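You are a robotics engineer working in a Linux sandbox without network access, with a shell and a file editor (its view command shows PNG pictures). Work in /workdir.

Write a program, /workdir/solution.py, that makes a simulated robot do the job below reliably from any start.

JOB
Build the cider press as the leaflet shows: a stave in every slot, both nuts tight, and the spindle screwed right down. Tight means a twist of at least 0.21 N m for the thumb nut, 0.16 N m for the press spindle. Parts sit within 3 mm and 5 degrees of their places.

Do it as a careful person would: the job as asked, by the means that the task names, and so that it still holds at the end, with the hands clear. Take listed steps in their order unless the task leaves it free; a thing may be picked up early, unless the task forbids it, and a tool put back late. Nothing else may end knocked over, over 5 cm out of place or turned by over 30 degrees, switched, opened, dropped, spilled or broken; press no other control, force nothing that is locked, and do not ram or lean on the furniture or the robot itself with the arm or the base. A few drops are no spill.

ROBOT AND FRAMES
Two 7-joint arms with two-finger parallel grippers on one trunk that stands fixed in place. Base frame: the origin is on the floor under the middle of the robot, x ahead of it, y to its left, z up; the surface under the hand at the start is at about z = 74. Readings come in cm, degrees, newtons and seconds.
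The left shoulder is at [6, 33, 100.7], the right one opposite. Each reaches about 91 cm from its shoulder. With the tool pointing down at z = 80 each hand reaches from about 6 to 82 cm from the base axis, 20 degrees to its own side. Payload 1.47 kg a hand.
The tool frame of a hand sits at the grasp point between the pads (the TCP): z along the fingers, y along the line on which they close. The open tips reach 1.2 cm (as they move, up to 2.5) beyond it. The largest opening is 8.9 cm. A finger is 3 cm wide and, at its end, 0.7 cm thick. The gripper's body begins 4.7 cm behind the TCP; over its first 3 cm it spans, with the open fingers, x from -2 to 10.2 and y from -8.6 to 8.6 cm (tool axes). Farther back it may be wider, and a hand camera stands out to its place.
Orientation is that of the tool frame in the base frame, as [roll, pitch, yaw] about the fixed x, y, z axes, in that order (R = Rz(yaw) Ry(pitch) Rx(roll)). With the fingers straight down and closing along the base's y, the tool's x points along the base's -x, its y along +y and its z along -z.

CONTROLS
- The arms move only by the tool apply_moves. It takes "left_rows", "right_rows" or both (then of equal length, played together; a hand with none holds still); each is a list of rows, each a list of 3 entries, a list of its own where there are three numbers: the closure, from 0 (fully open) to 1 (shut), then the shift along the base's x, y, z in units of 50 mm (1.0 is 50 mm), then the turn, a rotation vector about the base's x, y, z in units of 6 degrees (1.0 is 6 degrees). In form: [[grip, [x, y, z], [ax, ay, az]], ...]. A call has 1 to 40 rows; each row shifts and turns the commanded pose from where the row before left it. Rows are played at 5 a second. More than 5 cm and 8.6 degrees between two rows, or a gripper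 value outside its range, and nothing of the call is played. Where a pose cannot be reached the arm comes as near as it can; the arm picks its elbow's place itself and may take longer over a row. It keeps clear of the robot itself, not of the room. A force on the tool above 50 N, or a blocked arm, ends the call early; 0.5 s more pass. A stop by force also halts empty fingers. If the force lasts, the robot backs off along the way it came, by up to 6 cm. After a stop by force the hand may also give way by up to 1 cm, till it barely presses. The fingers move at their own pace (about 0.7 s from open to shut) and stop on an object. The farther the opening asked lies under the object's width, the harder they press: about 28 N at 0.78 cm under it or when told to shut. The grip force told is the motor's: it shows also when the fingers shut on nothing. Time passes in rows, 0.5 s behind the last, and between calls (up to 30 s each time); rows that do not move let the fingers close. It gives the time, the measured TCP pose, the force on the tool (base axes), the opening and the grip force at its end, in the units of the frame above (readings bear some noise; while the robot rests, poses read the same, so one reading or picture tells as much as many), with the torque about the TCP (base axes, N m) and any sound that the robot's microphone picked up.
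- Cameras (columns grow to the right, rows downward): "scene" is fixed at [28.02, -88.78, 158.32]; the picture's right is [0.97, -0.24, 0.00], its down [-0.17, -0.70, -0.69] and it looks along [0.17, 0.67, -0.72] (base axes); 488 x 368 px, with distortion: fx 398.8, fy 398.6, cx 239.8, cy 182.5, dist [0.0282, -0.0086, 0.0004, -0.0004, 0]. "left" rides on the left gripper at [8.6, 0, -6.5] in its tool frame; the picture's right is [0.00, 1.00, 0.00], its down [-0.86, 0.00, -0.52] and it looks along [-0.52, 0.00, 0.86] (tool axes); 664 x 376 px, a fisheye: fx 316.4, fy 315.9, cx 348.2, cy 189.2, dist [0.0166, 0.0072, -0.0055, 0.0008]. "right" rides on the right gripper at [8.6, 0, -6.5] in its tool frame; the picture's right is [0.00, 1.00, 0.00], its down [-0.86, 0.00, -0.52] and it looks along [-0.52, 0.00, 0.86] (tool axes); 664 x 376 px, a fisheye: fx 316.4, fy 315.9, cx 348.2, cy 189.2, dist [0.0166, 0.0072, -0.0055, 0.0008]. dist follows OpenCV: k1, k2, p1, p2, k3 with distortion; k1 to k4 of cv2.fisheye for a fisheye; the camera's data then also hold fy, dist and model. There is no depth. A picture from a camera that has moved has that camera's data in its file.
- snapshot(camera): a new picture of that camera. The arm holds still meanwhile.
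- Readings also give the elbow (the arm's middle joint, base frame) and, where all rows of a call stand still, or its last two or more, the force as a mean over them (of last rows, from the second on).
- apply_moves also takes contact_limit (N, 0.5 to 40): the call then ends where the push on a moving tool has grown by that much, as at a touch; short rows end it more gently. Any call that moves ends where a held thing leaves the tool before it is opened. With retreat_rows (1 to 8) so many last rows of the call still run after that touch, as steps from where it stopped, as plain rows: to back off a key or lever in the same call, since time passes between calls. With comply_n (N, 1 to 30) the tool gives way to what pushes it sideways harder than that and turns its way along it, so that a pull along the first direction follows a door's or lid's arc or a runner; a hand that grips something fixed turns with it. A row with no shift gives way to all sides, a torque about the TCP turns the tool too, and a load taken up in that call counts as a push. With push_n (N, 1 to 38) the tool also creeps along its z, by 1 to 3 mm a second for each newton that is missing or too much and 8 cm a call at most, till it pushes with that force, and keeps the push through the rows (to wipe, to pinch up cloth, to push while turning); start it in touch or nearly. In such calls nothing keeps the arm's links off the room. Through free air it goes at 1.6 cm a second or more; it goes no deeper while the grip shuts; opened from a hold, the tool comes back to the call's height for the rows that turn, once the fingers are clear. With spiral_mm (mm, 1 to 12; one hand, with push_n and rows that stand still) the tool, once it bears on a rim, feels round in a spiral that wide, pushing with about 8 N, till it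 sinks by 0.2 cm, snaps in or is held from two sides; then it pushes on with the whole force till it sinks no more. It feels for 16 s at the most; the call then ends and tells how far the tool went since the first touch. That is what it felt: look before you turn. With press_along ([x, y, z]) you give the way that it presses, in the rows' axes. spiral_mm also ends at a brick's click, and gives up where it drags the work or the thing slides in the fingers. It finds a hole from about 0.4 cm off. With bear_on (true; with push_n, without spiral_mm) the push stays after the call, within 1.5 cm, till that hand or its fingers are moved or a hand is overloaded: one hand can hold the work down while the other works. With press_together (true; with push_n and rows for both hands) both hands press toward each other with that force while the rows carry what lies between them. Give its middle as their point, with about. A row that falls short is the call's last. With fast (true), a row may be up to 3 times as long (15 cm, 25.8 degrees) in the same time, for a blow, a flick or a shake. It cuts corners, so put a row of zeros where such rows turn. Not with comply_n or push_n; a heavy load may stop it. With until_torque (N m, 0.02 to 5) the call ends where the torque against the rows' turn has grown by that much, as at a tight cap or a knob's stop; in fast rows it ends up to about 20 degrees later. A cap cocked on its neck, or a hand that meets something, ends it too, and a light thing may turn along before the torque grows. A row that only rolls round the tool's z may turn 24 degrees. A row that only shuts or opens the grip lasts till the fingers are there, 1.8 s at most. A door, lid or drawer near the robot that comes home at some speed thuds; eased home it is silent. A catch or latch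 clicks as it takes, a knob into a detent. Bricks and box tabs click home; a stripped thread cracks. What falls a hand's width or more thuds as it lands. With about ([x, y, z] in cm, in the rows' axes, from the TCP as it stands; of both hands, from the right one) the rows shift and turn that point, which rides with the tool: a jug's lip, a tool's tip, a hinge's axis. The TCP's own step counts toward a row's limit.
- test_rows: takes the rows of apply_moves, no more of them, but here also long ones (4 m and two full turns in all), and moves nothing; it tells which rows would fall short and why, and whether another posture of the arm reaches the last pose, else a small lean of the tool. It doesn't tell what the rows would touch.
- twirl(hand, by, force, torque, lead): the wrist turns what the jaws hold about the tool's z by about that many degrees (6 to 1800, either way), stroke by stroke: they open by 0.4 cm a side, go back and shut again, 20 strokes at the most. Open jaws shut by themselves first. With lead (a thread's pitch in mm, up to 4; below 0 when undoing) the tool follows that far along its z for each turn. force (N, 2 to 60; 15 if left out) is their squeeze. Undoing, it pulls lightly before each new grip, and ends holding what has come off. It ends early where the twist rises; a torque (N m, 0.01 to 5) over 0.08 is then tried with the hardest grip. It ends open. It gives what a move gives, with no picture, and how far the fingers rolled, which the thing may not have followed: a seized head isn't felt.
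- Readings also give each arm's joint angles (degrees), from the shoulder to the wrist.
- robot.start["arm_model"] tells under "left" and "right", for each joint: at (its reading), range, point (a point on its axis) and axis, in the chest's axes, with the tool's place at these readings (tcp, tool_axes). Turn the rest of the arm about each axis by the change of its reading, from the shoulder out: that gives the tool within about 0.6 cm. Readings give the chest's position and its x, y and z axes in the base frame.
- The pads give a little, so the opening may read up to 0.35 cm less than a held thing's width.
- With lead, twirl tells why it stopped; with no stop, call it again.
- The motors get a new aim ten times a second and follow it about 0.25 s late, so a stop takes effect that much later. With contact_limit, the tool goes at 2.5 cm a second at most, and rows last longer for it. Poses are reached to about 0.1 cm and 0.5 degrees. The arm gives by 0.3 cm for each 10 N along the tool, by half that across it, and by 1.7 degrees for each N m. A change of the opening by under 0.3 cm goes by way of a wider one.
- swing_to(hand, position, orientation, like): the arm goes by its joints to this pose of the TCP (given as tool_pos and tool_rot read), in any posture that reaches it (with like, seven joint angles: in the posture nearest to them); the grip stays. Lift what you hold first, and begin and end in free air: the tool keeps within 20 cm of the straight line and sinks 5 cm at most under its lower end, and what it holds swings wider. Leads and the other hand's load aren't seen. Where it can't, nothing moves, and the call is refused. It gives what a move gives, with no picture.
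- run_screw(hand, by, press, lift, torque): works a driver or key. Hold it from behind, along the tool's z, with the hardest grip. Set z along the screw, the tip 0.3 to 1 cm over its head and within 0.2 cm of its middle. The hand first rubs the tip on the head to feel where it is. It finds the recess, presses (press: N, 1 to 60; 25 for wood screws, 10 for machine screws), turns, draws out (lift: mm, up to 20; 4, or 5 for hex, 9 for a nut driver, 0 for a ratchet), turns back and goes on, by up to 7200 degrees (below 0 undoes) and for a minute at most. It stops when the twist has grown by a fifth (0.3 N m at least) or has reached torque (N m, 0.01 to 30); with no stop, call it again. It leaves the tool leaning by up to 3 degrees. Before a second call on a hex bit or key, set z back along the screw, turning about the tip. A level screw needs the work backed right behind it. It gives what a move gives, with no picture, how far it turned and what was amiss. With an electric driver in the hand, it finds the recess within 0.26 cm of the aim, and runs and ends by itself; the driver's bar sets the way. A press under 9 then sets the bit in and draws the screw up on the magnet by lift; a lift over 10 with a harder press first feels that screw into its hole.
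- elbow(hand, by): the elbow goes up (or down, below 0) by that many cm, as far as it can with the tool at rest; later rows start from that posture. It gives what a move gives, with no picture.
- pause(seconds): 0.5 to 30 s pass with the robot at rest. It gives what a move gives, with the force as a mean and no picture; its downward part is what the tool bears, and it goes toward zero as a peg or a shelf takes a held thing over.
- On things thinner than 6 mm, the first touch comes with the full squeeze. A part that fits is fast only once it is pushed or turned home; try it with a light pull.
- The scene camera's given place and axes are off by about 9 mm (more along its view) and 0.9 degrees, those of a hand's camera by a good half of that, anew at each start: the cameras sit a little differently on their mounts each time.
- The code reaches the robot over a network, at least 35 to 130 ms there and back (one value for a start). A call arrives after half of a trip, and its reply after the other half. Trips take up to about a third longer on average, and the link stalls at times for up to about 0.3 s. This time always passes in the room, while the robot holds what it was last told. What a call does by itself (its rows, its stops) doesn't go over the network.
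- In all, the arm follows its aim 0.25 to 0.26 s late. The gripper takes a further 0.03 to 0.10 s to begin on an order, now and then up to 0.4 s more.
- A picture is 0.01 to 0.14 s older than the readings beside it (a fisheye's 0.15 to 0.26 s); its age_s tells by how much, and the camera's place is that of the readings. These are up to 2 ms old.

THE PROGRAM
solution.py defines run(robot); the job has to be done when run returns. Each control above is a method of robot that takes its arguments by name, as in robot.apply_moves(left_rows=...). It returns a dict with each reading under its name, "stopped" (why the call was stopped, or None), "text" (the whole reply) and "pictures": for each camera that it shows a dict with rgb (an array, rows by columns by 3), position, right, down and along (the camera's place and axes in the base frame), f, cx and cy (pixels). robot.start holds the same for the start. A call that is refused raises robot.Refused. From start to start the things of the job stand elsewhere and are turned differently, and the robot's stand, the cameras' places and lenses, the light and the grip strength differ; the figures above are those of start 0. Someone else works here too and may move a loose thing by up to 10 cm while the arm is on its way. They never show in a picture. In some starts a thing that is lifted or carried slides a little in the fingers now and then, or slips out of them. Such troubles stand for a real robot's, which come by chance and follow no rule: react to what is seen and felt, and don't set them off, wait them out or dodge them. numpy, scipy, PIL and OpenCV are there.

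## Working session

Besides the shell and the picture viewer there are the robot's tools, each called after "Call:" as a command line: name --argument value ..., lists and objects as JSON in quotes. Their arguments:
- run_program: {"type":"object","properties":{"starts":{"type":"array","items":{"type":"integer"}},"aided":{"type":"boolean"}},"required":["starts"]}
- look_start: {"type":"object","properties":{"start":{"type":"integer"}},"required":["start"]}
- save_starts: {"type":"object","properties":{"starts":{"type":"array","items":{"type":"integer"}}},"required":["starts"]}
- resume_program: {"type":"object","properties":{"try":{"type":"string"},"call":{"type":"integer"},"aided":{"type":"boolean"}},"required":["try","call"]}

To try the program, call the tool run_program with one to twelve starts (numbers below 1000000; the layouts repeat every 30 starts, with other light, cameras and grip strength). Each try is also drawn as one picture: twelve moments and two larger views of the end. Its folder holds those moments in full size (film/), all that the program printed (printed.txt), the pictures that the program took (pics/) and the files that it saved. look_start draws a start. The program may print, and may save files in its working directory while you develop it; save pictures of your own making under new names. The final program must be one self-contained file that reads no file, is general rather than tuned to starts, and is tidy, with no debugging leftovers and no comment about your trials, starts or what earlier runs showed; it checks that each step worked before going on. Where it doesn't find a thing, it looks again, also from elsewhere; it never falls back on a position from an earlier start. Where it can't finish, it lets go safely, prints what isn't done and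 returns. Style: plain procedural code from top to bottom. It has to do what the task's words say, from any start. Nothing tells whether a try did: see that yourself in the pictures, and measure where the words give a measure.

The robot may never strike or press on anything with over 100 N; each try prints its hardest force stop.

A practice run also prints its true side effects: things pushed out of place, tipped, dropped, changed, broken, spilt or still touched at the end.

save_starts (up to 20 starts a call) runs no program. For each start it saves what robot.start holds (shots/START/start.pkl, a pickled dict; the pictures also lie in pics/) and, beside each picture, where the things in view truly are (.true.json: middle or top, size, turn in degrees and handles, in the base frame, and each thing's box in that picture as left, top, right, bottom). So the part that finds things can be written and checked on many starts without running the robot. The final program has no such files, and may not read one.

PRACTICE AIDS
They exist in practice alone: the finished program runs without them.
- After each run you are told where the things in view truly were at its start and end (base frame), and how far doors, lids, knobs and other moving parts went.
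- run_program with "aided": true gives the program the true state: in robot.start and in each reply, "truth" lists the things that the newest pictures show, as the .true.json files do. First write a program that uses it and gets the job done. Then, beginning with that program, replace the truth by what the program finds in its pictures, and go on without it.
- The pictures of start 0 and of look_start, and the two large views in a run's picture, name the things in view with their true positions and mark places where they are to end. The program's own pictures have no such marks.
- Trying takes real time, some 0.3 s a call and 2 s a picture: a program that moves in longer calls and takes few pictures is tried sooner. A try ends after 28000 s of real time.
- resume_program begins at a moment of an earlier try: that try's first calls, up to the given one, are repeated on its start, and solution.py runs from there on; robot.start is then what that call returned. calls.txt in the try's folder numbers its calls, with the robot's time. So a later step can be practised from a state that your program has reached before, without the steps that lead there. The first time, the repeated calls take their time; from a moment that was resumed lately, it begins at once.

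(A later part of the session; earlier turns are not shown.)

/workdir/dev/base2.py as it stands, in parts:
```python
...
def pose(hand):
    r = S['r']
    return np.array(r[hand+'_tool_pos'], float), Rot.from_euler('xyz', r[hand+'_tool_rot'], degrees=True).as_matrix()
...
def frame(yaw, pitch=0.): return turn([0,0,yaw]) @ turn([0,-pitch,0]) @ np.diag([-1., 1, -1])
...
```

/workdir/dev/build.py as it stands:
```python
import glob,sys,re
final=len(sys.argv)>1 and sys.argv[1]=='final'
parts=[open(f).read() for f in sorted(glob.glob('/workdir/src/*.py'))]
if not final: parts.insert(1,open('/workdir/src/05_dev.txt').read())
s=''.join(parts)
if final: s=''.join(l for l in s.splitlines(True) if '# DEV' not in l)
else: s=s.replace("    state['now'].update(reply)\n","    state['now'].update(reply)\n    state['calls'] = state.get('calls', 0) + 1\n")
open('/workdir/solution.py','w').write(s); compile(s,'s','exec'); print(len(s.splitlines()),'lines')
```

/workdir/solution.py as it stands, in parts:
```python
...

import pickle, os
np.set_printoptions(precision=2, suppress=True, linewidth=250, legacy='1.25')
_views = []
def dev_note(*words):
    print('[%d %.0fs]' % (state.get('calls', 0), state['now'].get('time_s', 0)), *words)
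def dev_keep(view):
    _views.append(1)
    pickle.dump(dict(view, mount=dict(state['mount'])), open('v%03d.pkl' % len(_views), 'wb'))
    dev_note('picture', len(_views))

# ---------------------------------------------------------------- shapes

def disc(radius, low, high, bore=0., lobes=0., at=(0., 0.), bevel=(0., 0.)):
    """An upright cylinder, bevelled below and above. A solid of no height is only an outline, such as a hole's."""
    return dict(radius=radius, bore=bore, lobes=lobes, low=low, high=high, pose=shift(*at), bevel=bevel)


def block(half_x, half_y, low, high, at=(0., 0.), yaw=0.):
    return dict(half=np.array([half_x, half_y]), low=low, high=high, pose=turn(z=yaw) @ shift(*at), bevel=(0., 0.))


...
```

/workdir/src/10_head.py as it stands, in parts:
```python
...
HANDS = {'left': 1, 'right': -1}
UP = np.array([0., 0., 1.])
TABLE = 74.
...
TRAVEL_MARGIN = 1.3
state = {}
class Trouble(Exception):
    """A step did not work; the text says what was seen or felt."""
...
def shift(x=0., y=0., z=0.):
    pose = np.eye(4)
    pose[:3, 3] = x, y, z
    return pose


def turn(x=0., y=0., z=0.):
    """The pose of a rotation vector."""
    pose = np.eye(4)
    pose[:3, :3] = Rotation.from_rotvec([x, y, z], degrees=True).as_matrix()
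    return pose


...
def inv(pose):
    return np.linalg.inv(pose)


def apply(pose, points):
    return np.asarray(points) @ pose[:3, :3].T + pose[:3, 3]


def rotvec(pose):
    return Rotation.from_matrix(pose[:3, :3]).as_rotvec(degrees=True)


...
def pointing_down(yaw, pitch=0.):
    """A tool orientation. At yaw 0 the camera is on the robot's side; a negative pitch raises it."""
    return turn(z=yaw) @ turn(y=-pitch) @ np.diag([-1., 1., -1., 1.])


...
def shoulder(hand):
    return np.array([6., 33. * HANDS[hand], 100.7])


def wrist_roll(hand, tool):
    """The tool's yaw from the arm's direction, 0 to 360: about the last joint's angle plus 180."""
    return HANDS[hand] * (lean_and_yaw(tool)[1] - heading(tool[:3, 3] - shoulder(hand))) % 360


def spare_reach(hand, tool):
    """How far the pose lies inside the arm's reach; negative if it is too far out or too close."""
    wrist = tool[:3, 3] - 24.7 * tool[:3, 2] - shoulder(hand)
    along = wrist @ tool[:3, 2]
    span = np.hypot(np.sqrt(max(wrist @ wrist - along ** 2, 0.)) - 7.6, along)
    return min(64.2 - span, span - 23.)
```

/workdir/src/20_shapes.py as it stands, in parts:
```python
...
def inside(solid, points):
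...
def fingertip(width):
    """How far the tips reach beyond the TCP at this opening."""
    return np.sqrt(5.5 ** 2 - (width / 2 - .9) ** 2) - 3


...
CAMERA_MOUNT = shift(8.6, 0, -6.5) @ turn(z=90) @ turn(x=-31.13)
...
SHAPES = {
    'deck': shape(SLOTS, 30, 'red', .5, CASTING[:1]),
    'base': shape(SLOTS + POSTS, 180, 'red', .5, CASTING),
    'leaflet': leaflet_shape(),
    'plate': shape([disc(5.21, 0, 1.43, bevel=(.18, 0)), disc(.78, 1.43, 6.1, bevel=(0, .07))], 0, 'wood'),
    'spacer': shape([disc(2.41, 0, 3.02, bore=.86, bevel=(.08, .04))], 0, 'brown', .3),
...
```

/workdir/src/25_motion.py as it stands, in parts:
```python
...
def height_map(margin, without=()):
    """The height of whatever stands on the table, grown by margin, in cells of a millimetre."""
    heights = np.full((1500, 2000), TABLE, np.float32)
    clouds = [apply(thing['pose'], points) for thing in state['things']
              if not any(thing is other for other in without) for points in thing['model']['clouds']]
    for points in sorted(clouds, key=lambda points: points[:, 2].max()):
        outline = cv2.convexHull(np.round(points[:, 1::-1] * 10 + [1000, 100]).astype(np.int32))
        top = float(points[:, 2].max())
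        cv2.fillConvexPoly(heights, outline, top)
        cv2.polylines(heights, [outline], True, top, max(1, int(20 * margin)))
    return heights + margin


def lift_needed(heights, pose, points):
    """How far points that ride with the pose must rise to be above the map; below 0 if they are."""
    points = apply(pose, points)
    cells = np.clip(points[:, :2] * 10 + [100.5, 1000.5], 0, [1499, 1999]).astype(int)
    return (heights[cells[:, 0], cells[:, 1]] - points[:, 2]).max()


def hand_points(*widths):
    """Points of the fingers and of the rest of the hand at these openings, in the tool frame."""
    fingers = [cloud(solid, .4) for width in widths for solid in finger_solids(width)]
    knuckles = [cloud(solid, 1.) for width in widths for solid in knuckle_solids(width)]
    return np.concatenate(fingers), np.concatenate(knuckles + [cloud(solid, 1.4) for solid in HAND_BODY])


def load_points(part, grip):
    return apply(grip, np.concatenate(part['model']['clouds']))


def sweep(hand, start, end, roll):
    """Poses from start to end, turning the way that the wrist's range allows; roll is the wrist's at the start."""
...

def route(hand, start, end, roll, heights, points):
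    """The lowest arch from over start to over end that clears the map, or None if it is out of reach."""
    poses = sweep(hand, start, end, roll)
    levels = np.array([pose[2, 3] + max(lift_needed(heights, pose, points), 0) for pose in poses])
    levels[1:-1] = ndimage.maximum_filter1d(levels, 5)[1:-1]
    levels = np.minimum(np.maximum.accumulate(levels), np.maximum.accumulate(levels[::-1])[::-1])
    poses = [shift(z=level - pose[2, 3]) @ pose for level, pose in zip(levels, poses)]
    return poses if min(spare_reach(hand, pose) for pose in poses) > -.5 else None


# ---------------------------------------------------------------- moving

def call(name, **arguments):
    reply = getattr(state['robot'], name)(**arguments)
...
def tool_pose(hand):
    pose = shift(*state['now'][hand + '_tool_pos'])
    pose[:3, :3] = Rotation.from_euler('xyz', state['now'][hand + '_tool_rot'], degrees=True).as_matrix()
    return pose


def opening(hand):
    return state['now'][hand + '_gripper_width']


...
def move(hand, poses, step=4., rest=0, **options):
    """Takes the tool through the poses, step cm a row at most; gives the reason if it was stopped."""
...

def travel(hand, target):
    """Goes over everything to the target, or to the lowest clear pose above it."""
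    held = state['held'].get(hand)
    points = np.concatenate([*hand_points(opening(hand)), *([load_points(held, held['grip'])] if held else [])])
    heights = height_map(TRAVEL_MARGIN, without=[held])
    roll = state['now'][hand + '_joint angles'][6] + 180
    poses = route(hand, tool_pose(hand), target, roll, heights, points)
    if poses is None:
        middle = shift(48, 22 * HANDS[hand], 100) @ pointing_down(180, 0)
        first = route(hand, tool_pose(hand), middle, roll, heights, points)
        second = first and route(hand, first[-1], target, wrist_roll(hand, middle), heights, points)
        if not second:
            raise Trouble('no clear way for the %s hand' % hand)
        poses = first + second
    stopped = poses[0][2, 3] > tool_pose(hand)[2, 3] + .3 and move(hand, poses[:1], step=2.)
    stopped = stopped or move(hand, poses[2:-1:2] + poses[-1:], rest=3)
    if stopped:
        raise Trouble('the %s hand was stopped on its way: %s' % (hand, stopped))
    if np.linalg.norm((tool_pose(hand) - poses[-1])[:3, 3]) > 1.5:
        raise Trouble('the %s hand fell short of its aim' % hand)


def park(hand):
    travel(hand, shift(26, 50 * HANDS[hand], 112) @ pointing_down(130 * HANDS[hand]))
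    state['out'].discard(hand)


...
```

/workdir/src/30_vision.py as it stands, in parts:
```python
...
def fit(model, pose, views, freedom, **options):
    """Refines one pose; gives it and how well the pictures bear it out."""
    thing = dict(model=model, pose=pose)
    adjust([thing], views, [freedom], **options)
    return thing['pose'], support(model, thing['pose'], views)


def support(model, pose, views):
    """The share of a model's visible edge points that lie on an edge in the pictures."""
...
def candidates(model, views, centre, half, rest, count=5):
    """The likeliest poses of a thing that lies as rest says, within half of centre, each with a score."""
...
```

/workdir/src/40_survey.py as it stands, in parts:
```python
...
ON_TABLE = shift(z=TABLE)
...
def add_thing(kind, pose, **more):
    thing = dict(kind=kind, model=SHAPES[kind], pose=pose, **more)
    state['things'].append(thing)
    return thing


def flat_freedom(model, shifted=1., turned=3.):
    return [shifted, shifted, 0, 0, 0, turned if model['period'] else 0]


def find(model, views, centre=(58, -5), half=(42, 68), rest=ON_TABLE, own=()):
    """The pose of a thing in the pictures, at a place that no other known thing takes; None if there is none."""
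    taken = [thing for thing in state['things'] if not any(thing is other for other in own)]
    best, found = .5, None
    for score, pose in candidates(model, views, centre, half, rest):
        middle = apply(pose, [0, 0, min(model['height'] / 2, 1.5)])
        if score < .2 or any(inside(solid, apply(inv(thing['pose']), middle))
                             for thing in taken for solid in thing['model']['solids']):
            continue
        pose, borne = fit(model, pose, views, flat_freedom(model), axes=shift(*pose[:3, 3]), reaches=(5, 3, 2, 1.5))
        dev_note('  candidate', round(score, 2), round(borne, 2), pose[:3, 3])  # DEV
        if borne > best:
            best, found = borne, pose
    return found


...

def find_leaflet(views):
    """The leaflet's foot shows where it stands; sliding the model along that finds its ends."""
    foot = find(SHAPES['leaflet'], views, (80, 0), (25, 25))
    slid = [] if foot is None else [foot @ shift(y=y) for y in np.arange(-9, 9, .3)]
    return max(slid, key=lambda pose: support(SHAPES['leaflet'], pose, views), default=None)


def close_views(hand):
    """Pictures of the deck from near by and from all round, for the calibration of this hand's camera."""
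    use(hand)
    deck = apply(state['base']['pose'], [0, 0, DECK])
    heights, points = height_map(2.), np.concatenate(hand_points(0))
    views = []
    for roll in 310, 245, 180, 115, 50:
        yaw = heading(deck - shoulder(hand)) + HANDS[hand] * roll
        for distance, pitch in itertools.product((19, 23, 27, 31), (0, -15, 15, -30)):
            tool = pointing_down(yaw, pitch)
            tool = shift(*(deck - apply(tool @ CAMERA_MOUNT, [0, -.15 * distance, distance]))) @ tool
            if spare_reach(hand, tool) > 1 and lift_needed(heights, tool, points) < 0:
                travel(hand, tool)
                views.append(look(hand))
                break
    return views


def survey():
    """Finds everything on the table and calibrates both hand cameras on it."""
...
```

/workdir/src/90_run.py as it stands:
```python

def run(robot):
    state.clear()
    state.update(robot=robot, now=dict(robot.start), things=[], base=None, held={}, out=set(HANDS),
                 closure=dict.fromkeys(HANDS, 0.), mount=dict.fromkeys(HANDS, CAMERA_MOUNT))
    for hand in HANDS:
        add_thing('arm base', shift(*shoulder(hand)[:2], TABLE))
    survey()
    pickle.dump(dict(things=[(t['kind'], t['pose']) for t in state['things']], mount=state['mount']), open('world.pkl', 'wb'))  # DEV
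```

```bash
cd /workdir; python3 - <<'E'
s=open('src/40_survey.py').read()
s=s.replace('''        middle = apply(pose, [0, 0, min(model['height'] / 2, 1.5)])
        if score < .2 or any(inside(solid, apply(inv(thing['pose']), middle))
                             for thing in taken for solid in thing['model']['solids']):
            continue
''','''        body = apply(pose, model['faces'] - .7 * UP)
        if score < .2 or any(inside(solid, apply(inv(thing['pose']), body)).mean() > .2
                             for thing in taken for solid in thing['model']['solids']):
            continue
''')
old=s[s.index('def find_leaflet'):s.index('def close_views')]
s=s.replace(old,'''def find_leaflet(views):
    """The leaflet's foot shows where it stands; sliding the model along that finds its ends."""
    model = SHAPES['leaflet']
    score, foot = candidates(model, views, (80, 0), (25, 25), ON_TABLE)[0]
    foot = fit(model, foot, views, flat_freedom(model))[0]
    slid = [foot @ shift(y=y) for y in np.arange(-12, 12, .3)]
    return max(slid, key=lambda pose: support(model, pose, views)) if score > .4 else None


''')
open('src/40_survey.py','w').write(s)

s=open('src/25_motion.py').read()
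s=s.replace('''        top = float(points[:, 2].max())
''','''        top = float(points[:, 2].max() + margin)
''').replace("    return heights + margin\n","    return heights\n")
s=s.replace('''def load_points(part, grip):
    return apply(grip, np.concatenate(part['model']['clouds']))
''','''def load_points(part):
    return apply(part['grip'], np.concatenate(part['model']['clouds']))


def forearm_points(hand, tool):
    """Points under the wrist and the forearm at their lowest, in the tool frame."""
    home = apply(inv(tool), shoulder(hand))
    wrist = np.r_[7.6 * home[:2] / np.hypot(*home[:2]), -24.7]
    line = wrist + np.linspace(0, .5, 16)[:, None] * (home - wrist)
    under = [turn(z=yaw)[:3, 0] * out - UP * drop for yaw in range(0, 360, 60) for out, drop in ((2.5, 6), (5.5, 3))]
    return (line[:, None] + np.array(under) @ tool[:3, :3]).reshape(-1, 3)
''')
old=s[s.index('def route('):s.index('# ---------------------------------------------------------------- moving')]
s=s.replace(old,'''def route(hand, start, end, roll, heights, points):
    """The lowest arch from over start to over end that clears the map, or None if it is out of reach."""
    poses = sweep(hand, start, end, roll)
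    lifts = [max(lift_needed(heights, pose, np.r_[points, forearm_points(hand, pose)]), 0) for pose in poses]
    levels = ndimage.maximum_filter1d([pose[2, 3] + lift for pose, lift in zip(poses, lifts)], 5)
    levels = np.minimum(np.maximum.accumulate(levels), np.maximum.accumulate(levels[::-1])[::-1])
    arch = [shift(z=level - pose[2, 3]) @ pose for level, pose in zip(levels, poses)]
    if min(spare_reach(hand, pose) for pose in arch) < -.5:
        return None
    return arch[:-1:2] + [arch[-1], shift(z=lifts[-1]) @ end]


''')
old=s[s.index('def travel('):s.index('def park(')]
s=s.replace(old,'''def way_to(hand, target):
    """A route for the hand and its load; where the direct one is out of reach, it leads by the middle."""
    held = state['held'].get(hand)
    points = np.concatenate([*hand_points(opening(hand)), *([load_points(held)] if held else [])])
    heights = height_map(TRAVEL_MARGIN, without=[held])
    roll = state['now'][hand + '_joint angles'][6] + 180
    direct = route(hand, tool_pose(hand), target, roll, heights, points)
    if direct:
        return direct
    middle = shift(48, 22 * HANDS[hand], 100) @ pointing_down(180, 0)
    first = route(hand, tool_pose(hand), middle, roll, heights, points)
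    second = first and route(hand, first[-1], target, wrist_roll(hand, middle), heights, points)
    if not second:
        raise Trouble('there is no clear way for the %s hand' % hand)
    return first[:-1] + [max(first[-2], second[0], key=lambda pose: pose[2, 3])] + second[1:]


def travel(hand, target):
    """Goes over everything to the target, or to the lowest clear pose above it."""
    poses = way_to(hand, target)
    stopped = poses[0][2, 3] > tool_pose(hand)[2, 3] + .3 and move(hand, poses[:1], step=2.)
    stopped = stopped or move(hand, poses[1:-1] + poses[-2:-1], rest=0) or move(hand, poses[-1:], step=2., rest=3)
    if stopped:
        raise Trouble('the %s hand was stopped on its way: %s' % (hand, stopped))
    if np.linalg.norm((tool_pose(hand) - poses[-1])[:3, 3]) > 1.5:
        raise Trouble('the %s hand fell short of its aim' % hand)


''').replace("move(hand, poses[1:-1] + poses[-2:-1], rest=0)","move(hand, poses[1:-1])")
open('src/25_motion.py','w').write(s)

open('src/05_dev.txt','w').write('''
import pickle, os
np.set_printoptions(precision=2, suppress=True, linewidth=250, legacy='1.25')
_views = []
def dev_note(*words):
    with open('log.txt', 'a') as f:
        print('[%d %.0fs]' % (state.get('calls', 0), state['now'].get('time_s', 0)), *words, file=f)
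def dev_six(pose):
    return np.r_[pose[:3, 3], rotvec(pose)]
def dev_world():
    def plain(t):
        return {k: (state['things'].index(v) if False else [i for i, o in enumerate(state['things']) if o is v][0]) if k == 'rack' else v for k, v in t.items() if k != 'model'}
    return dict(things=[plain(t) for t in state['things']], mount=dict(state['mount']), tone=state.get('table tone'),
                held={h: [i for i, o in enumerate(state['things']) if o is p][0] for h, p in state['held'].items()},
                closure=dict(state['closure']), out=set(state['out']))
def dev_keep(view):
    _views.append(1)
    pickle.dump(dict(view, mount=dict(state['mount']), world=dev_world(), truth=state['now'].get('truth')), open('v%03d.pkl' % len(_views), 'wb'))
    dev_note('picture', len(_views))
''')

open('src/50_plan.py','w').write('''

# ---------------------------------------------------------------- choosing grips

# width: between the pads; band: the heights on the part that they may hold; spots: where, in its plan;
# step: the turn from one equal grip to the next; lead: how far it slides into its place.
PARTS = {
    'plate': dict(width=1.59, band=(3.3, 6.1), spots=[(0, 0)], step=15, lead=0.),
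    'spacer': dict(width=4.8, band=(.8, 3.), spots=[(0, 0)], step=15, lead=4.7),
    'thrust block': dict(width=3.75, band=(.8, 2.7), spots=[(0, 0)], step=15, lead=1.7),
    'stave': dict(width=1., band=(7.6, 9.6), spots=[(0, 0)], step=180, lead=1.8),
    'hoop': dict(width=1.81, band=(.6, 2.05), spots=[(0, 6.3), (0, -6.3)], step=30, lead=1.05),
    'beam': dict(width=3.6, band=(.6, 2.2), spots=[(0, 0), (3.5, 0)], step=180, lead=3.6),
    'nut': dict(width=2.9, band=(.35, 1.6), spots=[(0, 0)], step=15, lead=.6),
    'spindle': dict(width=4.86, band=(6., 7.7), spots=[(0, 0)], step=60, lead=3.4),
}
PITCHES = 0, -10, 10, -20, 20, -28, 28, -36, 36, -45
HOVER = 7.
TAKING_GAP = 1.6
LEAVING_GAP = .8


def grip_pose(kind, spot, pitch):
    """The tool's pose in a part's frame, with the lowest corner of the pads at the foot of the band."""
    (low, high), side, angle = PARTS[kind]['band'], 1 if pitch > 0 else -1, np.radians(abs(pitch))
    aside = min(1.5 * np.cos(angle), (high - low) / 3 / max(np.tan(angle), 1e-6))
    return (shift(spot[0] - side * aside, spot[1], low) @ pointing_down(0, pitch)
            @ shift(-1.5 * side, 0, -fingertip(PARTS[kind]['width'])))


def surroundings(part, gap, ignored=()):
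    """Checks of the hand at a part: a map, the points that should be above it and the cost if they are not."""
    width = PARTS[part['kind']]['width']
    fingers, rest = hand_points(width, width + gap)
    return [(height_map(margin, without), points, cost) for margin, without, points, cost in (
        (.1, [part, *ignored], fingers, np.inf), (.5, [], rest, np.inf), (.5, [part, *ignored], fingers, 1.),
        (1.1, [], rest, 1.5), (2., [], rest, .5))]


def pose_cost(hand, tool, checks, lift):
    """How awkward a pose is that the tool comes down to from lift above; infinite if it cannot be taken."""
    reach = min(spare_reach(hand, tool), spare_reach(hand, shift(z=lift) @ tool))
    roll = abs(wrist_roll(hand, tool) - 180)
    if reach < -.3 or roll > 160 or lift_needed(checks[-1][0], tool, forearm_points(hand, tool)) > 0:
        return np.inf
    cost = max(3 - reach, 0) ** 2 / 3 + (roll / 170) ** 4
    for heights, points, penalty in checks:
        if cost < np.inf and lift_needed(heights, tool, points) > 0:
            cost += penalty
    return cost


def best_turn(hand, kind, pose, tool_in_part, checks, lift):
    """Of the poses that are the same for this part, the one that suits the hand best, with its cost."""
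    poses = [pose @ turn(z=yaw) for yaw in range(0, 360, PARTS[kind]['step'])]
    costs = [pose_cost(hand, pose @ tool_in_part, checks, lift) for pose in poses]
    return min(costs), poses[np.argmin(costs)]


def plan(parts, goal):
    """The best choice of part, hand and grip to bring one of the parts to the goal; None if there is none."""
    kind = parts[0]['kind']
    staves = [thing for thing in state['things'] if thing['kind'] == 'stave' and kind == 'hoop']
    at_goal = surroundings(parts[0], LEAVING_GAP, parts + staves)
    lift = PARTS[kind]['lead'] + 2 if kind != 'stave' else 11.
    grips = []
    for hand, spot, pitch in itertools.product(HANDS, PARTS[kind]['spots'], PITCHES):
        tool_in_part = grip_pose(kind, spot, pitch)
        cost, end = best_turn(hand, kind, goal, tool_in_part, at_goal, lift)
        cost += (pitch / 22) ** 2 + .3 * bool(pitch) + abs(spot[0]) + .4 * (hand not in state['out'])
        grips.append((cost, hand, tool_in_part, end))
    best = dict(cost=np.inf)
    for part in parts:
        at_part = surroundings(part, TAKING_GAP)
        for cost, hand, tool_in_part, end in grips:
            if cost < best['cost']:
                more, start = best_turn(hand, kind, part['pose'], tool_in_part, at_part, HOVER)
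                if cost + more < best['cost']:
                    best = dict(cost=cost + more, part=part, hand=hand, grip=inv(tool_in_part), start=start, goal=end)
    return best if best['cost'] < np.inf else None
''')
open('src/90_run.py','w').write('''

def run(robot):
    state.clear()
    state.update(robot=robot, now=dict(robot.start), things=[], base=None, held={}, out=set(HANDS),
                 closure=dict.fromkeys(HANDS, 0.), mount=dict.fromkeys(HANDS, CAMERA_MOUNT))
    for hand in HANDS:
        add_thing('arm base', shift(*shoulder(hand)[:2], TABLE))
    survey()
    pickle.dump(dev_world(), open('world.pkl', 'wb'))  # DEV
''')
E
python3 dev/build.py
```

```text
850 lines
```

Call:
run_program --starts '[8,10,22,28,19,2,20,11]'

```text
start 8: the program ran to its end; ended at 138 s after 70 calls; force stops 0; side effects: none; picture: runs/018_start8/film.png
truly, at the start (base frame, cm): oak stave middle [50.5, 20.9, 79.8], turned -122.0 degrees; oak stave middle [48.4, 17.5, 79.8], turned -122.0 degrees; oak stave middle [46.3, 14.1, 79.8], turned -122.0 degrees; oak stave middle [55.5, 17.9, 79.8], turned -122.0 degrees; oak stave middle [53.4, 14.5, 79.8], turned -122.0 degrees; oak stave middle [51.2, 11.1, 79.8], turned -122.0 degrees; oak stave middle [44.7, -23.3, 79.8], turned -91.0 degrees; oak stave middle [44.6, -27.3, 79.8], turned -91.0 degrees; oak stave middle [44.6, -31.3, 79.8], turned -91.0 degrees; oak stave middle [50.5, -23.4, 79.8], turned -91.0 degrees; oak stave middle [50.4, -27.4, 79.8], turned -91.0 degrees; oak stave middle [50.4, -31.4, 79.8], turned -91.0 degrees; pressing plate middle [65.0, -31.9, 77.0], turned -117.0 degrees; spacer block middle [51.6, -48.7, 75.5], turned -156.0 degrees; iron thrust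 block middle [62.1, -59.0, 75.6], turned 40.0 degrees; basket hoop middle [69.3, 9.6, 75.0], turned -92.0 degrees
truly, at the end (base frame, cm): oak stave middle [50.5, 20.9, 79.8], turned -122.0 degrees; oak stave middle [48.4, 17.5, 79.8], turned -122.0 degrees; oak stave middle [46.3, 14.1, 79.8], turned -122.0 degrees; oak stave middle [55.5, 17.9, 79.8], turned -122.0 degrees; oak stave middle [53.4, 14.5, 79.8], turned -122.0 degrees; oak stave middle [51.2, 11.1, 79.8], turned -122.0 degrees; oak stave middle [44.7, -23.3, 79.8], turned -91.0 degrees; oak stave middle [44.6, -27.3, 79.8], turned -91.0 degrees; oak stave middle [44.6, -31.3, 79.8], turned -91.0 degrees; oak stave middle [50.5, -23.4, 79.8], turned -91.0 degrees; oak stave middle [50.4, -27.4, 79.8], turned -91.0 degrees; oak stave middle [50.4, -31.4, 79.8], turned -91.0 degrees; pressing plate middle [65.0, -31.9, 77.0], turned -117.0 degrees; spacer block middle [51.6, -48.7, 75.5], turned -156.0 degrees; iron thrust block middle [62.1, -59.0, 75.6], turned 40.0 degrees; basket hoop middle [69.3, 9.6, 75.0], turned -92.0 degrees

start 10: the program ran to its end; ended at 137 s after 69 calls; force stops 0; side effects: none; picture: runs/018_start10/film.png
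truly, at the start (base frame, cm): oak stave middle [56.6, 35.1, 79.8], turned -117.0 degrees; oak stave middle [54.8, 31.5, 79.8], turned -117.0 degrees; oak stave middle [53.0, 27.9, 79.8], turned -117.0 degrees; oak stave middle [61.8, 32.5, 79.8], turned -117.0 degrees; oak stave middle [60.0, 28.9, 79.8], turned -117.0 degrees; oak stave middle [58.2, 25.3, 79.8], turned -117.0 degrees; oak stave middle [52.7, -8.7, 79.8], turned -114.0 degrees; oak stave middle [51.0, -12.3, 79.8], turned -114.0 degrees; oak stave middle [49.4, -16.0, 79.8], turned -114.0 degrees; oak stave middle [58.0, -11.0, 79.8], turned -114.0 degrees; oak stave middle [56.4, -14.7, 79.8], turned -114.0 degrees; oak stave middle [54.8, -18.3, 79.8], turned -114.0 degrees; pressing plate middle [79.2, 9.6, 77.0], turned 106.0 degrees; spacer block middle [80.4, -3.5, 75.5], turned -155.0 degrees; iron thrust block middle [61.8, -31.7, 75.6], turned 149.0 degrees; basket hoop middle [78.3, 26.5, 75.0], turned 93.0 degrees
truly, at the end (base frame, cm): oak stave middle [56.6, 35.1, 79.8], turned -117.0 degrees; oak stave middle [54.8, 31.5, 79.8], turned -117.0 degrees; oak stave middle [53.0, 27.9, 79.8], turned -117.0 degrees; oak stave middle [61.8, 32.5, 79.8], turned -117.0 degrees; oak stave middle [60.0, 28.9, 79.8], turned -117.0 degrees; oak stave middle [58.2, 25.3, 79.8], turned -117.0 degrees; oak stave middle [52.7, -8.7, 79.8], turned -114.0 degrees; oak stave middle [51.0, -12.3, 79.8], turned -114.0 degrees; oak stave middle [49.4, -16.0, 79.8], turned -114.0 degrees; oak stave middle [58.0, -11.0, 79.8], turned -114.0 degrees; oak stave middle [56.4, -14.7, 79.8], turned -114.0 degrees; oak stave middle [54.8, -18.3, 79.8], turned -114.0 degrees; pressing plate middle [79.2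, 9.6, 77.0], turned 106.0 degrees; spacer block middle [80.4, -3.5, 75.5], turned -155.0 degrees; iron thrust block middle [61.8, -31.7, 75.6], turned 149.0 degrees; basket hoop middle [78.3, 26.5, 75.0], turned 93.0 degrees

start 22: the program ran to its end; ended at 138 s after 69 calls; force stops 0; side effects: none; picture: runs/018_start22/film.png
truly, at the start (base frame, cm): oak stave middle [52.5, 14.3, 79.8], turned -85.0 degrees; oak stave middle [52.8, 10.4, 79.8], turned -85.0 degrees; oak stave middle [53.2, 6.4, 79.8], turned -85.0 degrees; oak stave middle [58.2, 14.9, 79.8], turned -85.0 degrees; oak stave middle [58.6, 10.9, 79.8], turned -85.0 degrees; oak stave middle [58.9, 6.9, 79.8], turned -85.0 degrees; oak stave middle [47.9, -21.7, 79.8], turned -103.0 degrees; oak stave middle [47.0, -25.6, 79.8], turned -103.0 degrees; oak stave middle [46.1, -29.5, 79.8], turned -103.0 degrees; oak stave middle [53.5, -23.0, 79.8], turned -103.0 degrees; oak stave middle [52.6, -26.9, 79.8], turned -103.0 degrees; oak stave middle [51.8, -30.8, 79.8], turned -103.0 degrees; pressing plate middle [76.7, -29.2, 77.0], turned 91.0 degrees; spacer block middle [52.6, -41.4, 75.5], turned 21.0 degrees; iron thrust block middle [65.5, -19.3, 75.6], turned -144.0 degrees; basket hoop middle [52.9, 37.4, 75.0], turned 163.0 degrees
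truly, at the end (base frame, cm): oak stave middle [52.5, 14.3, 79.8], turned -85.0 degrees; oak stave middle [52.8, 10.4, 79.8], turned -85.0 degrees; oak stave middle [53.2, 6.4, 79.8], turned -85.0 degrees; oak stave middle [58.2, 14.9, 79.8], turned -85.0 degrees; oak stave middle [58.6, 10.9, 79.8], turned -85.0 degrees; oak stave middle [58.9, 6.9, 79.8], turned -85.0 degrees; oak stave middle [47.9, -21.7, 79.8], turned -103.0 degrees; oak stave middle [47.0, -25.6, 79.8], turned -103.0 degrees; oak stave middle [46.1, -29.5, 79.8], turned -103.0 degrees; oak stave middle [53.5, -23.0, 79.8], turned -103.0 degrees; oak stave middle [52.6, -26.9, 79.8], turned -103.0 degrees; oak stave middle [51.8, -30.8, 79.8], turned -103.0 degrees; pressing plate middle [76.7, -29.2, 77.0], turned 91.0 degrees; spacer block middle [52.6, -41.4, 75.5], turned 21.0 degrees; iron thrust block middle [65.5, -19.3, 75.6], turned -144.0 degrees; basket hoop middle [52.9, 37.4, 75.0], turned 163.0 degrees

start 28: the program ran to its end; ended at 138 s after 68 calls; force stops 0; side effects: none; picture: runs/018_start28/film.png
truly, at the start (base frame, cm): oak stave middle [45.8, 21.7, 79.8], turned -101.0 degrees; oak stave middle [45.0, 17.8, 79.8], turned -101.0 degrees; oak stave middle [44.3, 13.9, 79.8], turned -101.0 degrees; oak stave middle [51.5, 20.6, 79.8], turned -101.0 degrees; oak stave middle [50.7, 16.7, 79.8], turned -101.0 degrees; oak stave middle [49.9, 12.8, 79.8], turned -101.0 degrees; oak stave middle [39.7, -8.0, 79.8], turned -88.0 degrees; oak stave middle [39.9, -12.0, 79.8], turned -88.0 degrees; oak stave middle [40.0, -16.0, 79.8], turned -88.0 degrees; oak stave middle [45.5, -7.8, 79.8], turned -88.0 degrees; oak stave middle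 [45.7, -11.8, 79.8], turned -88.0 degrees; oak stave middle [45.8, -15.8, 79.8], turned -88.0 degrees; pressing plate middle [71.7, 2.9, 77.0], turned -173.0 degrees; spacer block middle [85.2, -35.9, 75.5], turned 25.0 degrees; iron thrust block middle [46.6, -26.5, 75.6], turned -128.0 degrees; basket hoop middle [68.4, 23.7, 75.0], turned -87.0 degrees
truly, at the end (base frame, cm): oak stave middle [45.8, 21.7, 79.8], turned -101.0 degrees; oak stave middle [45.0, 17.8, 79.8], turned -101.0 degrees; oak stave middle [44.3, 13.9, 79.8], turned -101.0 degrees; oak stave middle [51.5, 20.6, 79.8], turned -101.0 degrees; oak stave middle [50.7, 16.7, 79.8], turned -101.0 degrees; oak stave middle [49.9, 12.8, 79.8], turned -101.0 degrees; oak stave middle [39.7, -8.0, 79.8], turned -88.0 degrees; oak stave middle [39.9, -12.0, 79.8], turned -88.0 degrees; oak stave middle [40.0, -16.0, 79.8], turned -88.0 degrees; oak stave middle [45.5, -7.8, 79.8], turned -88.0 degrees; oak stave middle [45.7, -11.8, 79.8], turned -88.0 degrees; oak stave middle [45.8, -15.8, 79.8], turned -88.0 degrees; pressing plate middle [71.7, 2.9, 77.0], turned -173.0 degrees; spacer block middle [85.2, -35.9, 75.5], turned 25.0 degrees; iron thrust block middle [46.6, -26.5, 75.6], turned -128.0 degrees; basket hoop middle [68.4, 23.7, 75.0], turned -87.0 degrees

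start 19: the program ran to its end; ended at 138 s after 67 calls; force stops 0; side effects: none; picture: runs/018_start19/film.png
truly, at the start (base frame, cm): oak stave middle [50.7, 29.8, 79.8], turned -125.0 degrees; oak stave middle [48.4, 26.5, 79.8], turned -125.0 degrees; oak stave middle [46.1, 23.3, 79.8], turned -125.0 degrees; oak stave middle [55.4, 26.5, 79.8], turned -125.0 degrees; oak stave middle [53.1, 23.2, 79.8], turned -125.0 degrees; oak stave middle [50.8, 19.9, 79.8], turned -125.0 degrees; oak stave middle [50.9, -18.9, 79.8], turned -74.0 degrees; oak stave middle [52.0, -22.8, 79.8], turned -74.0 degrees; oak stave middle [53.1, -26.6, 79.8], turned -74.0 degrees; oak stave middle [56.5, -17.3, 79.8], turned -74.0 degrees; oak stave middle [57.6, -21.2, 79.8], turned -74.0 degrees; oak stave middle [58.7, -25.0, 79.8], turned -74.0 degrees; pressing plate middle [71.7, -16.6, 77.0], turned -92.0 degrees; spacer block middle [48.2, -2.5, 75.5], turned -147.0 degrees; iron thrust block middle [64.1, -33.8, 75.6], turned -29.0 degrees; basket hoop middle [73.3, 30.5, 75.0], turned 13.0 degrees
truly, at the end (base frame, cm): oak stave middle [50.7, 29.8, 79.8], turned -125.0 degrees; oak stave middle [48.4, 26.5, 79.8], turned -125.0 degrees; oak stave middle [46.1, 23.3, 79.8], turned -125.0 degrees; oak stave middle [55.4, 26.5, 79.8], turned -125.0 degrees; oak stave middle [53.1, 23.2, 79.8], turned -125.0 degrees; oak stave middle [50.8, 19.9, 79.8], turned -125.0 degrees; oak stave middle [50.9, -18.9, 79.8], turned -74.0 degrees; oak stave middle [52.0, -22.8, 79.8], turned -74.0 degrees; oak stave middle [53.1, -26.6, 79.8], turned -74.0 degrees; oak stave middle [56.5, -17.3, 79.8], turned -74.0 degrees; oak stave middle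 [57.6, -21.2, 79.8], turned -74.0 degrees; oak stave middle [58.7, -25.0, 79.8], turned -74.0 degrees; pressing plate middle [71.7, -16.6, 77.0], turned -92.0 degrees; spacer block middle [48.2, -2.5, 75.5], turned -147.0 degrees; iron thrust block middle [64.1, -33.8, 75.6], turned -29.0 degrees; basket hoop middle [73.3, 30.5, 75.0], turned 13.0 degrees

start 2: the program ran to its end; ended at 135 s after 68 calls; force stops 0; side effects: none; picture: runs/018_start2/film.png
truly, at the start (base frame, cm): oak stave middle [32.6, 19.8, 79.8], turned -90.0 degrees; oak stave middle [32.7, 15.8, 79.8], turned -90.0 degrees; oak stave middle [32.7, 11.8, 79.8], turned -90.0 degrees; oak stave middle [38.4, 19.8, 79.8], turned -90.0 degrees; oak stave middle [38.5, 15.8, 79.8], turned -90.0 degrees; oak stave middle [38.5, 11.8, 79.8], turned -90.0 degrees; oak stave middle [36.5, -32.3, 79.8], turned -70.0 degrees; oak stave middle [37.8, -36.1, 79.8], turned -70.0 degrees; oak stave middle [39.2, -39.9, 79.8], turned -70.0 degrees; oak stave middle [41.9, -30.4, 79.8], turned -70.0 degrees; oak stave middle [43.3, -34.2, 79.8], turned -70.0 degrees; oak stave middle [44.6, -37.9, 79.8], turned -70.0 degrees; pressing plate middle [59.4, -29.2, 77.0], turned -49.0 degrees; spacer block middle [72.9, -44.4, 75.5], turned -64.0 degrees; iron thrust block middle [29.6, -31.7, 75.6], turned -107.0 degrees; basket hoop middle [52.6, 11.1, 75.0], turned 31.0 degrees
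truly, at the end (base frame, cm): oak stave middle [32.6, 19.8, 79.8], turned -90.0 degrees; oak stave middle [32.7, 15.8, 79.8], turned -90.0 degrees; oak stave middle [32.7, 11.8, 79.8], turned -90.0 degrees; oak stave middle [38.4, 19.8, 79.8], turned -90.0 degrees; oak stave middle [38.5, 15.8, 79.8], turned -90.0 degrees; oak stave middle [38.5, 11.8, 79.8], turned -90.0 degrees; oak stave middle [36.5, -32.3, 79.8], turned -70.0 degrees; oak stave middle [37.8, -36.1, 79.8], turned -70.0 degrees; oak stave middle [39.2, -39.9, 79.8], turned -70.0 degrees; oak stave middle [41.9, -30.4, 79.8], turned -70.0 degrees; oak stave middle [43.3, -34.2, 79.8], turned -70.0 degrees; oak stave middle [44.6, -37.9, 79.8], turned -70.0 degrees; pressing plate middle [59.4, -29.2, 77.0], turned -49.0 degrees; spacer block middle [72.9, -44.4, 75.5], turned -64.0 degrees; iron thrust block middle [29.6, -31.7, 75.6], turned -107.0 degrees; basket hoop middle [52.6, 11.1, 75.0], turned 31.0 degrees

start 20: the program ran to its end; ended at 136 s after 69 calls; force stops 0; side effects: none; picture: runs/018_start20/film.png
truly, at the start (base frame, cm): oak stave middle [54.3, 22.6, 79.8], turned -93.0 degrees; oak stave middle [54.1, 18.6, 79.8], turned -93.0 degrees; oak stave middle [53.9, 14.6, 79.8], turned -93.0 degrees; oak stave middle [60.1, 22.3, 79.8], turned -93.0 degrees; oak stave middle [59.9, 18.3, 79.8], turned -93.0 degrees; oak stave middle [59.7, 14.3, 79.8], turned -93.0 degrees; oak stave middle [53.0, -28.7, 79.8], turned -85.0 degrees; oak stave middle [53.4, -32.7, 79.8], turned -85.0 degrees; oak stave middle [53.7, -36.6, 79.8], turned -85.0 degrees; oak stave middle [58.8, -28.1, 79.8], turned -85.0 degrees; oak stave middle [59.1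, -32.1, 79.8], turned -85.0 degrees; oak stave middle [59.5, -36.1, 79.8], turned -85.0 degrees; pressing plate middle [79.1, -14.1, 77.0], turned -92.0 degrees; spacer block middle [44.8, -27.4, 75.5], turned -53.0 degrees; iron thrust block middle [88.2, -46.0, 75.6], turned -74.0 degrees; basket hoop middle [76.7, 13.8, 75.0], turned -86.0 degrees
truly, at the end (base frame, cm): oak stave middle [54.3, 22.6, 79.8], turned -93.0 degrees; oak stave middle [54.1, 18.6, 79.8], turned -93.0 degrees; oak stave middle [53.9, 14.6, 79.8], turned -93.0 degrees; oak stave middle [60.1, 22.3, 79.8], turned -93.0 degrees; oak stave middle [59.9, 18.3, 79.8], turned -93.0 degrees; oak stave middle [59.7, 14.3, 79.8], turned -93.0 degrees; oak stave middle [53.0, -28.7, 79.8], turned -85.0 degrees; oak stave middle [53.4, -32.7, 79.8], turned -85.0 degrees; oak stave middle [53.7, -36.6, 79.8], turned -85.0 degrees; oak stave middle [58.8, -28.1, 79.8], turned -85.0 degrees; oak stave middle [59.1, -32.1, 79.8], turned -85.0 degrees; oak stave middle [59.5, -36.1, 79.8], turned -85.0 degrees; pressing plate middle [79.1, -14.1, 77.0], turned -92.0 degrees; spacer block middle [44.8, -27.4, 75.5], turned -53.0 degrees; iron thrust block middle [88.2, -46.0, 75.6], turned -74.0 degrees; basket hoop middle [76.7, 13.8, 75.0], turned -86.0 degrees

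start 11: the program ran to its end; ended at 135 s after 68 calls; force stops 0; side effects: none; picture: runs/018_start11/film.png
truly, at the start (base frame, cm): oak stave middle [38.2, 35.8, 79.8], turned -95.0 degrees; oak stave middle [37.8, 31.8, 79.8], turned -95.0 degrees; oak stave middle [37.5, 27.8, 79.8], turned -95.0 degrees; oak stave middle [43.9, 35.3, 79.8], turned -95.0 degrees; oak stave middle [43.6, 31.4, 79.8], turned -95.0 degrees; oak stave middle [43.3, 27.4, 79.8], turned -95.0 degrees; oak stave middle [34.9, -10.5, 79.8], turned -91.0 degrees; oak stave middle [34.8, -14.5, 79.8], turned -91.0 degrees; oak stave middle [34.8, -18.5, 79.8], turned -91.0 degrees; oak stave middle [40.7, -10.6, 79.8], turned -91.0 degrees; oak stave middle [40.6, -14.6, 79.8], turned -91.0 degrees; oak stave middle [40.6, -18.5, 79.8], turned -91.0 degrees; pressing plate middle [39.1, 0.1, 77.0], turned -18.0 degrees; spacer block middle [55.6, -34.7, 75.5], turned 90.0 degrees; iron thrust block middle [42.3, -34.6, 75.6], turned -96.0 degrees; basket hoop middle [65.2, 29.6, 75.0], turned -79.0 degrees
truly, at the end (base frame, cm): oak stave middle [38.2, 35.8, 79.8], turned -95.0 degrees; oak stave middle [37.8, 31.8, 79.8], turned -95.0 degrees; oak stave middle [37.5, 27.8, 79.8], turned -95.0 degrees; oak stave middle [43.9, 35.3, 79.8], turned -95.0 degrees; oak stave middle [43.6, 31.4, 79.8], turned -95.0 degrees; oak stave middle [43.3, 27.4, 79.8], turned -95.0 degrees; oak stave middle [34.9, -10.5, 79.8], turned -91.0 degrees; oak stave middle [34.8, -14.5, 79.8], turned -91.0 degrees; oak stave middle [34.8, -18.5, 79.8], turned -91.0 degrees; oak stave middle [40.7, -10.6, 79.8], turned -91.0 degrees; oak stave middle [40.6, -14.6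, 79.8], turned -91.0 degrees; oak stave middle [40.6, -18.5, 79.8], turned -91.0 degrees; pressing plate middle [39.1, 0.1, 77.0], turned -18.0 degrees; spacer block middle [55.6, -34.7, 75.5], turned 90.0 degrees; iron thrust block middle [42.3, -34.6, 75.6], turned -96.0 degrees; basket hoop middle [65.2, 29.6, 75.0], turned -79.0 degrees
```

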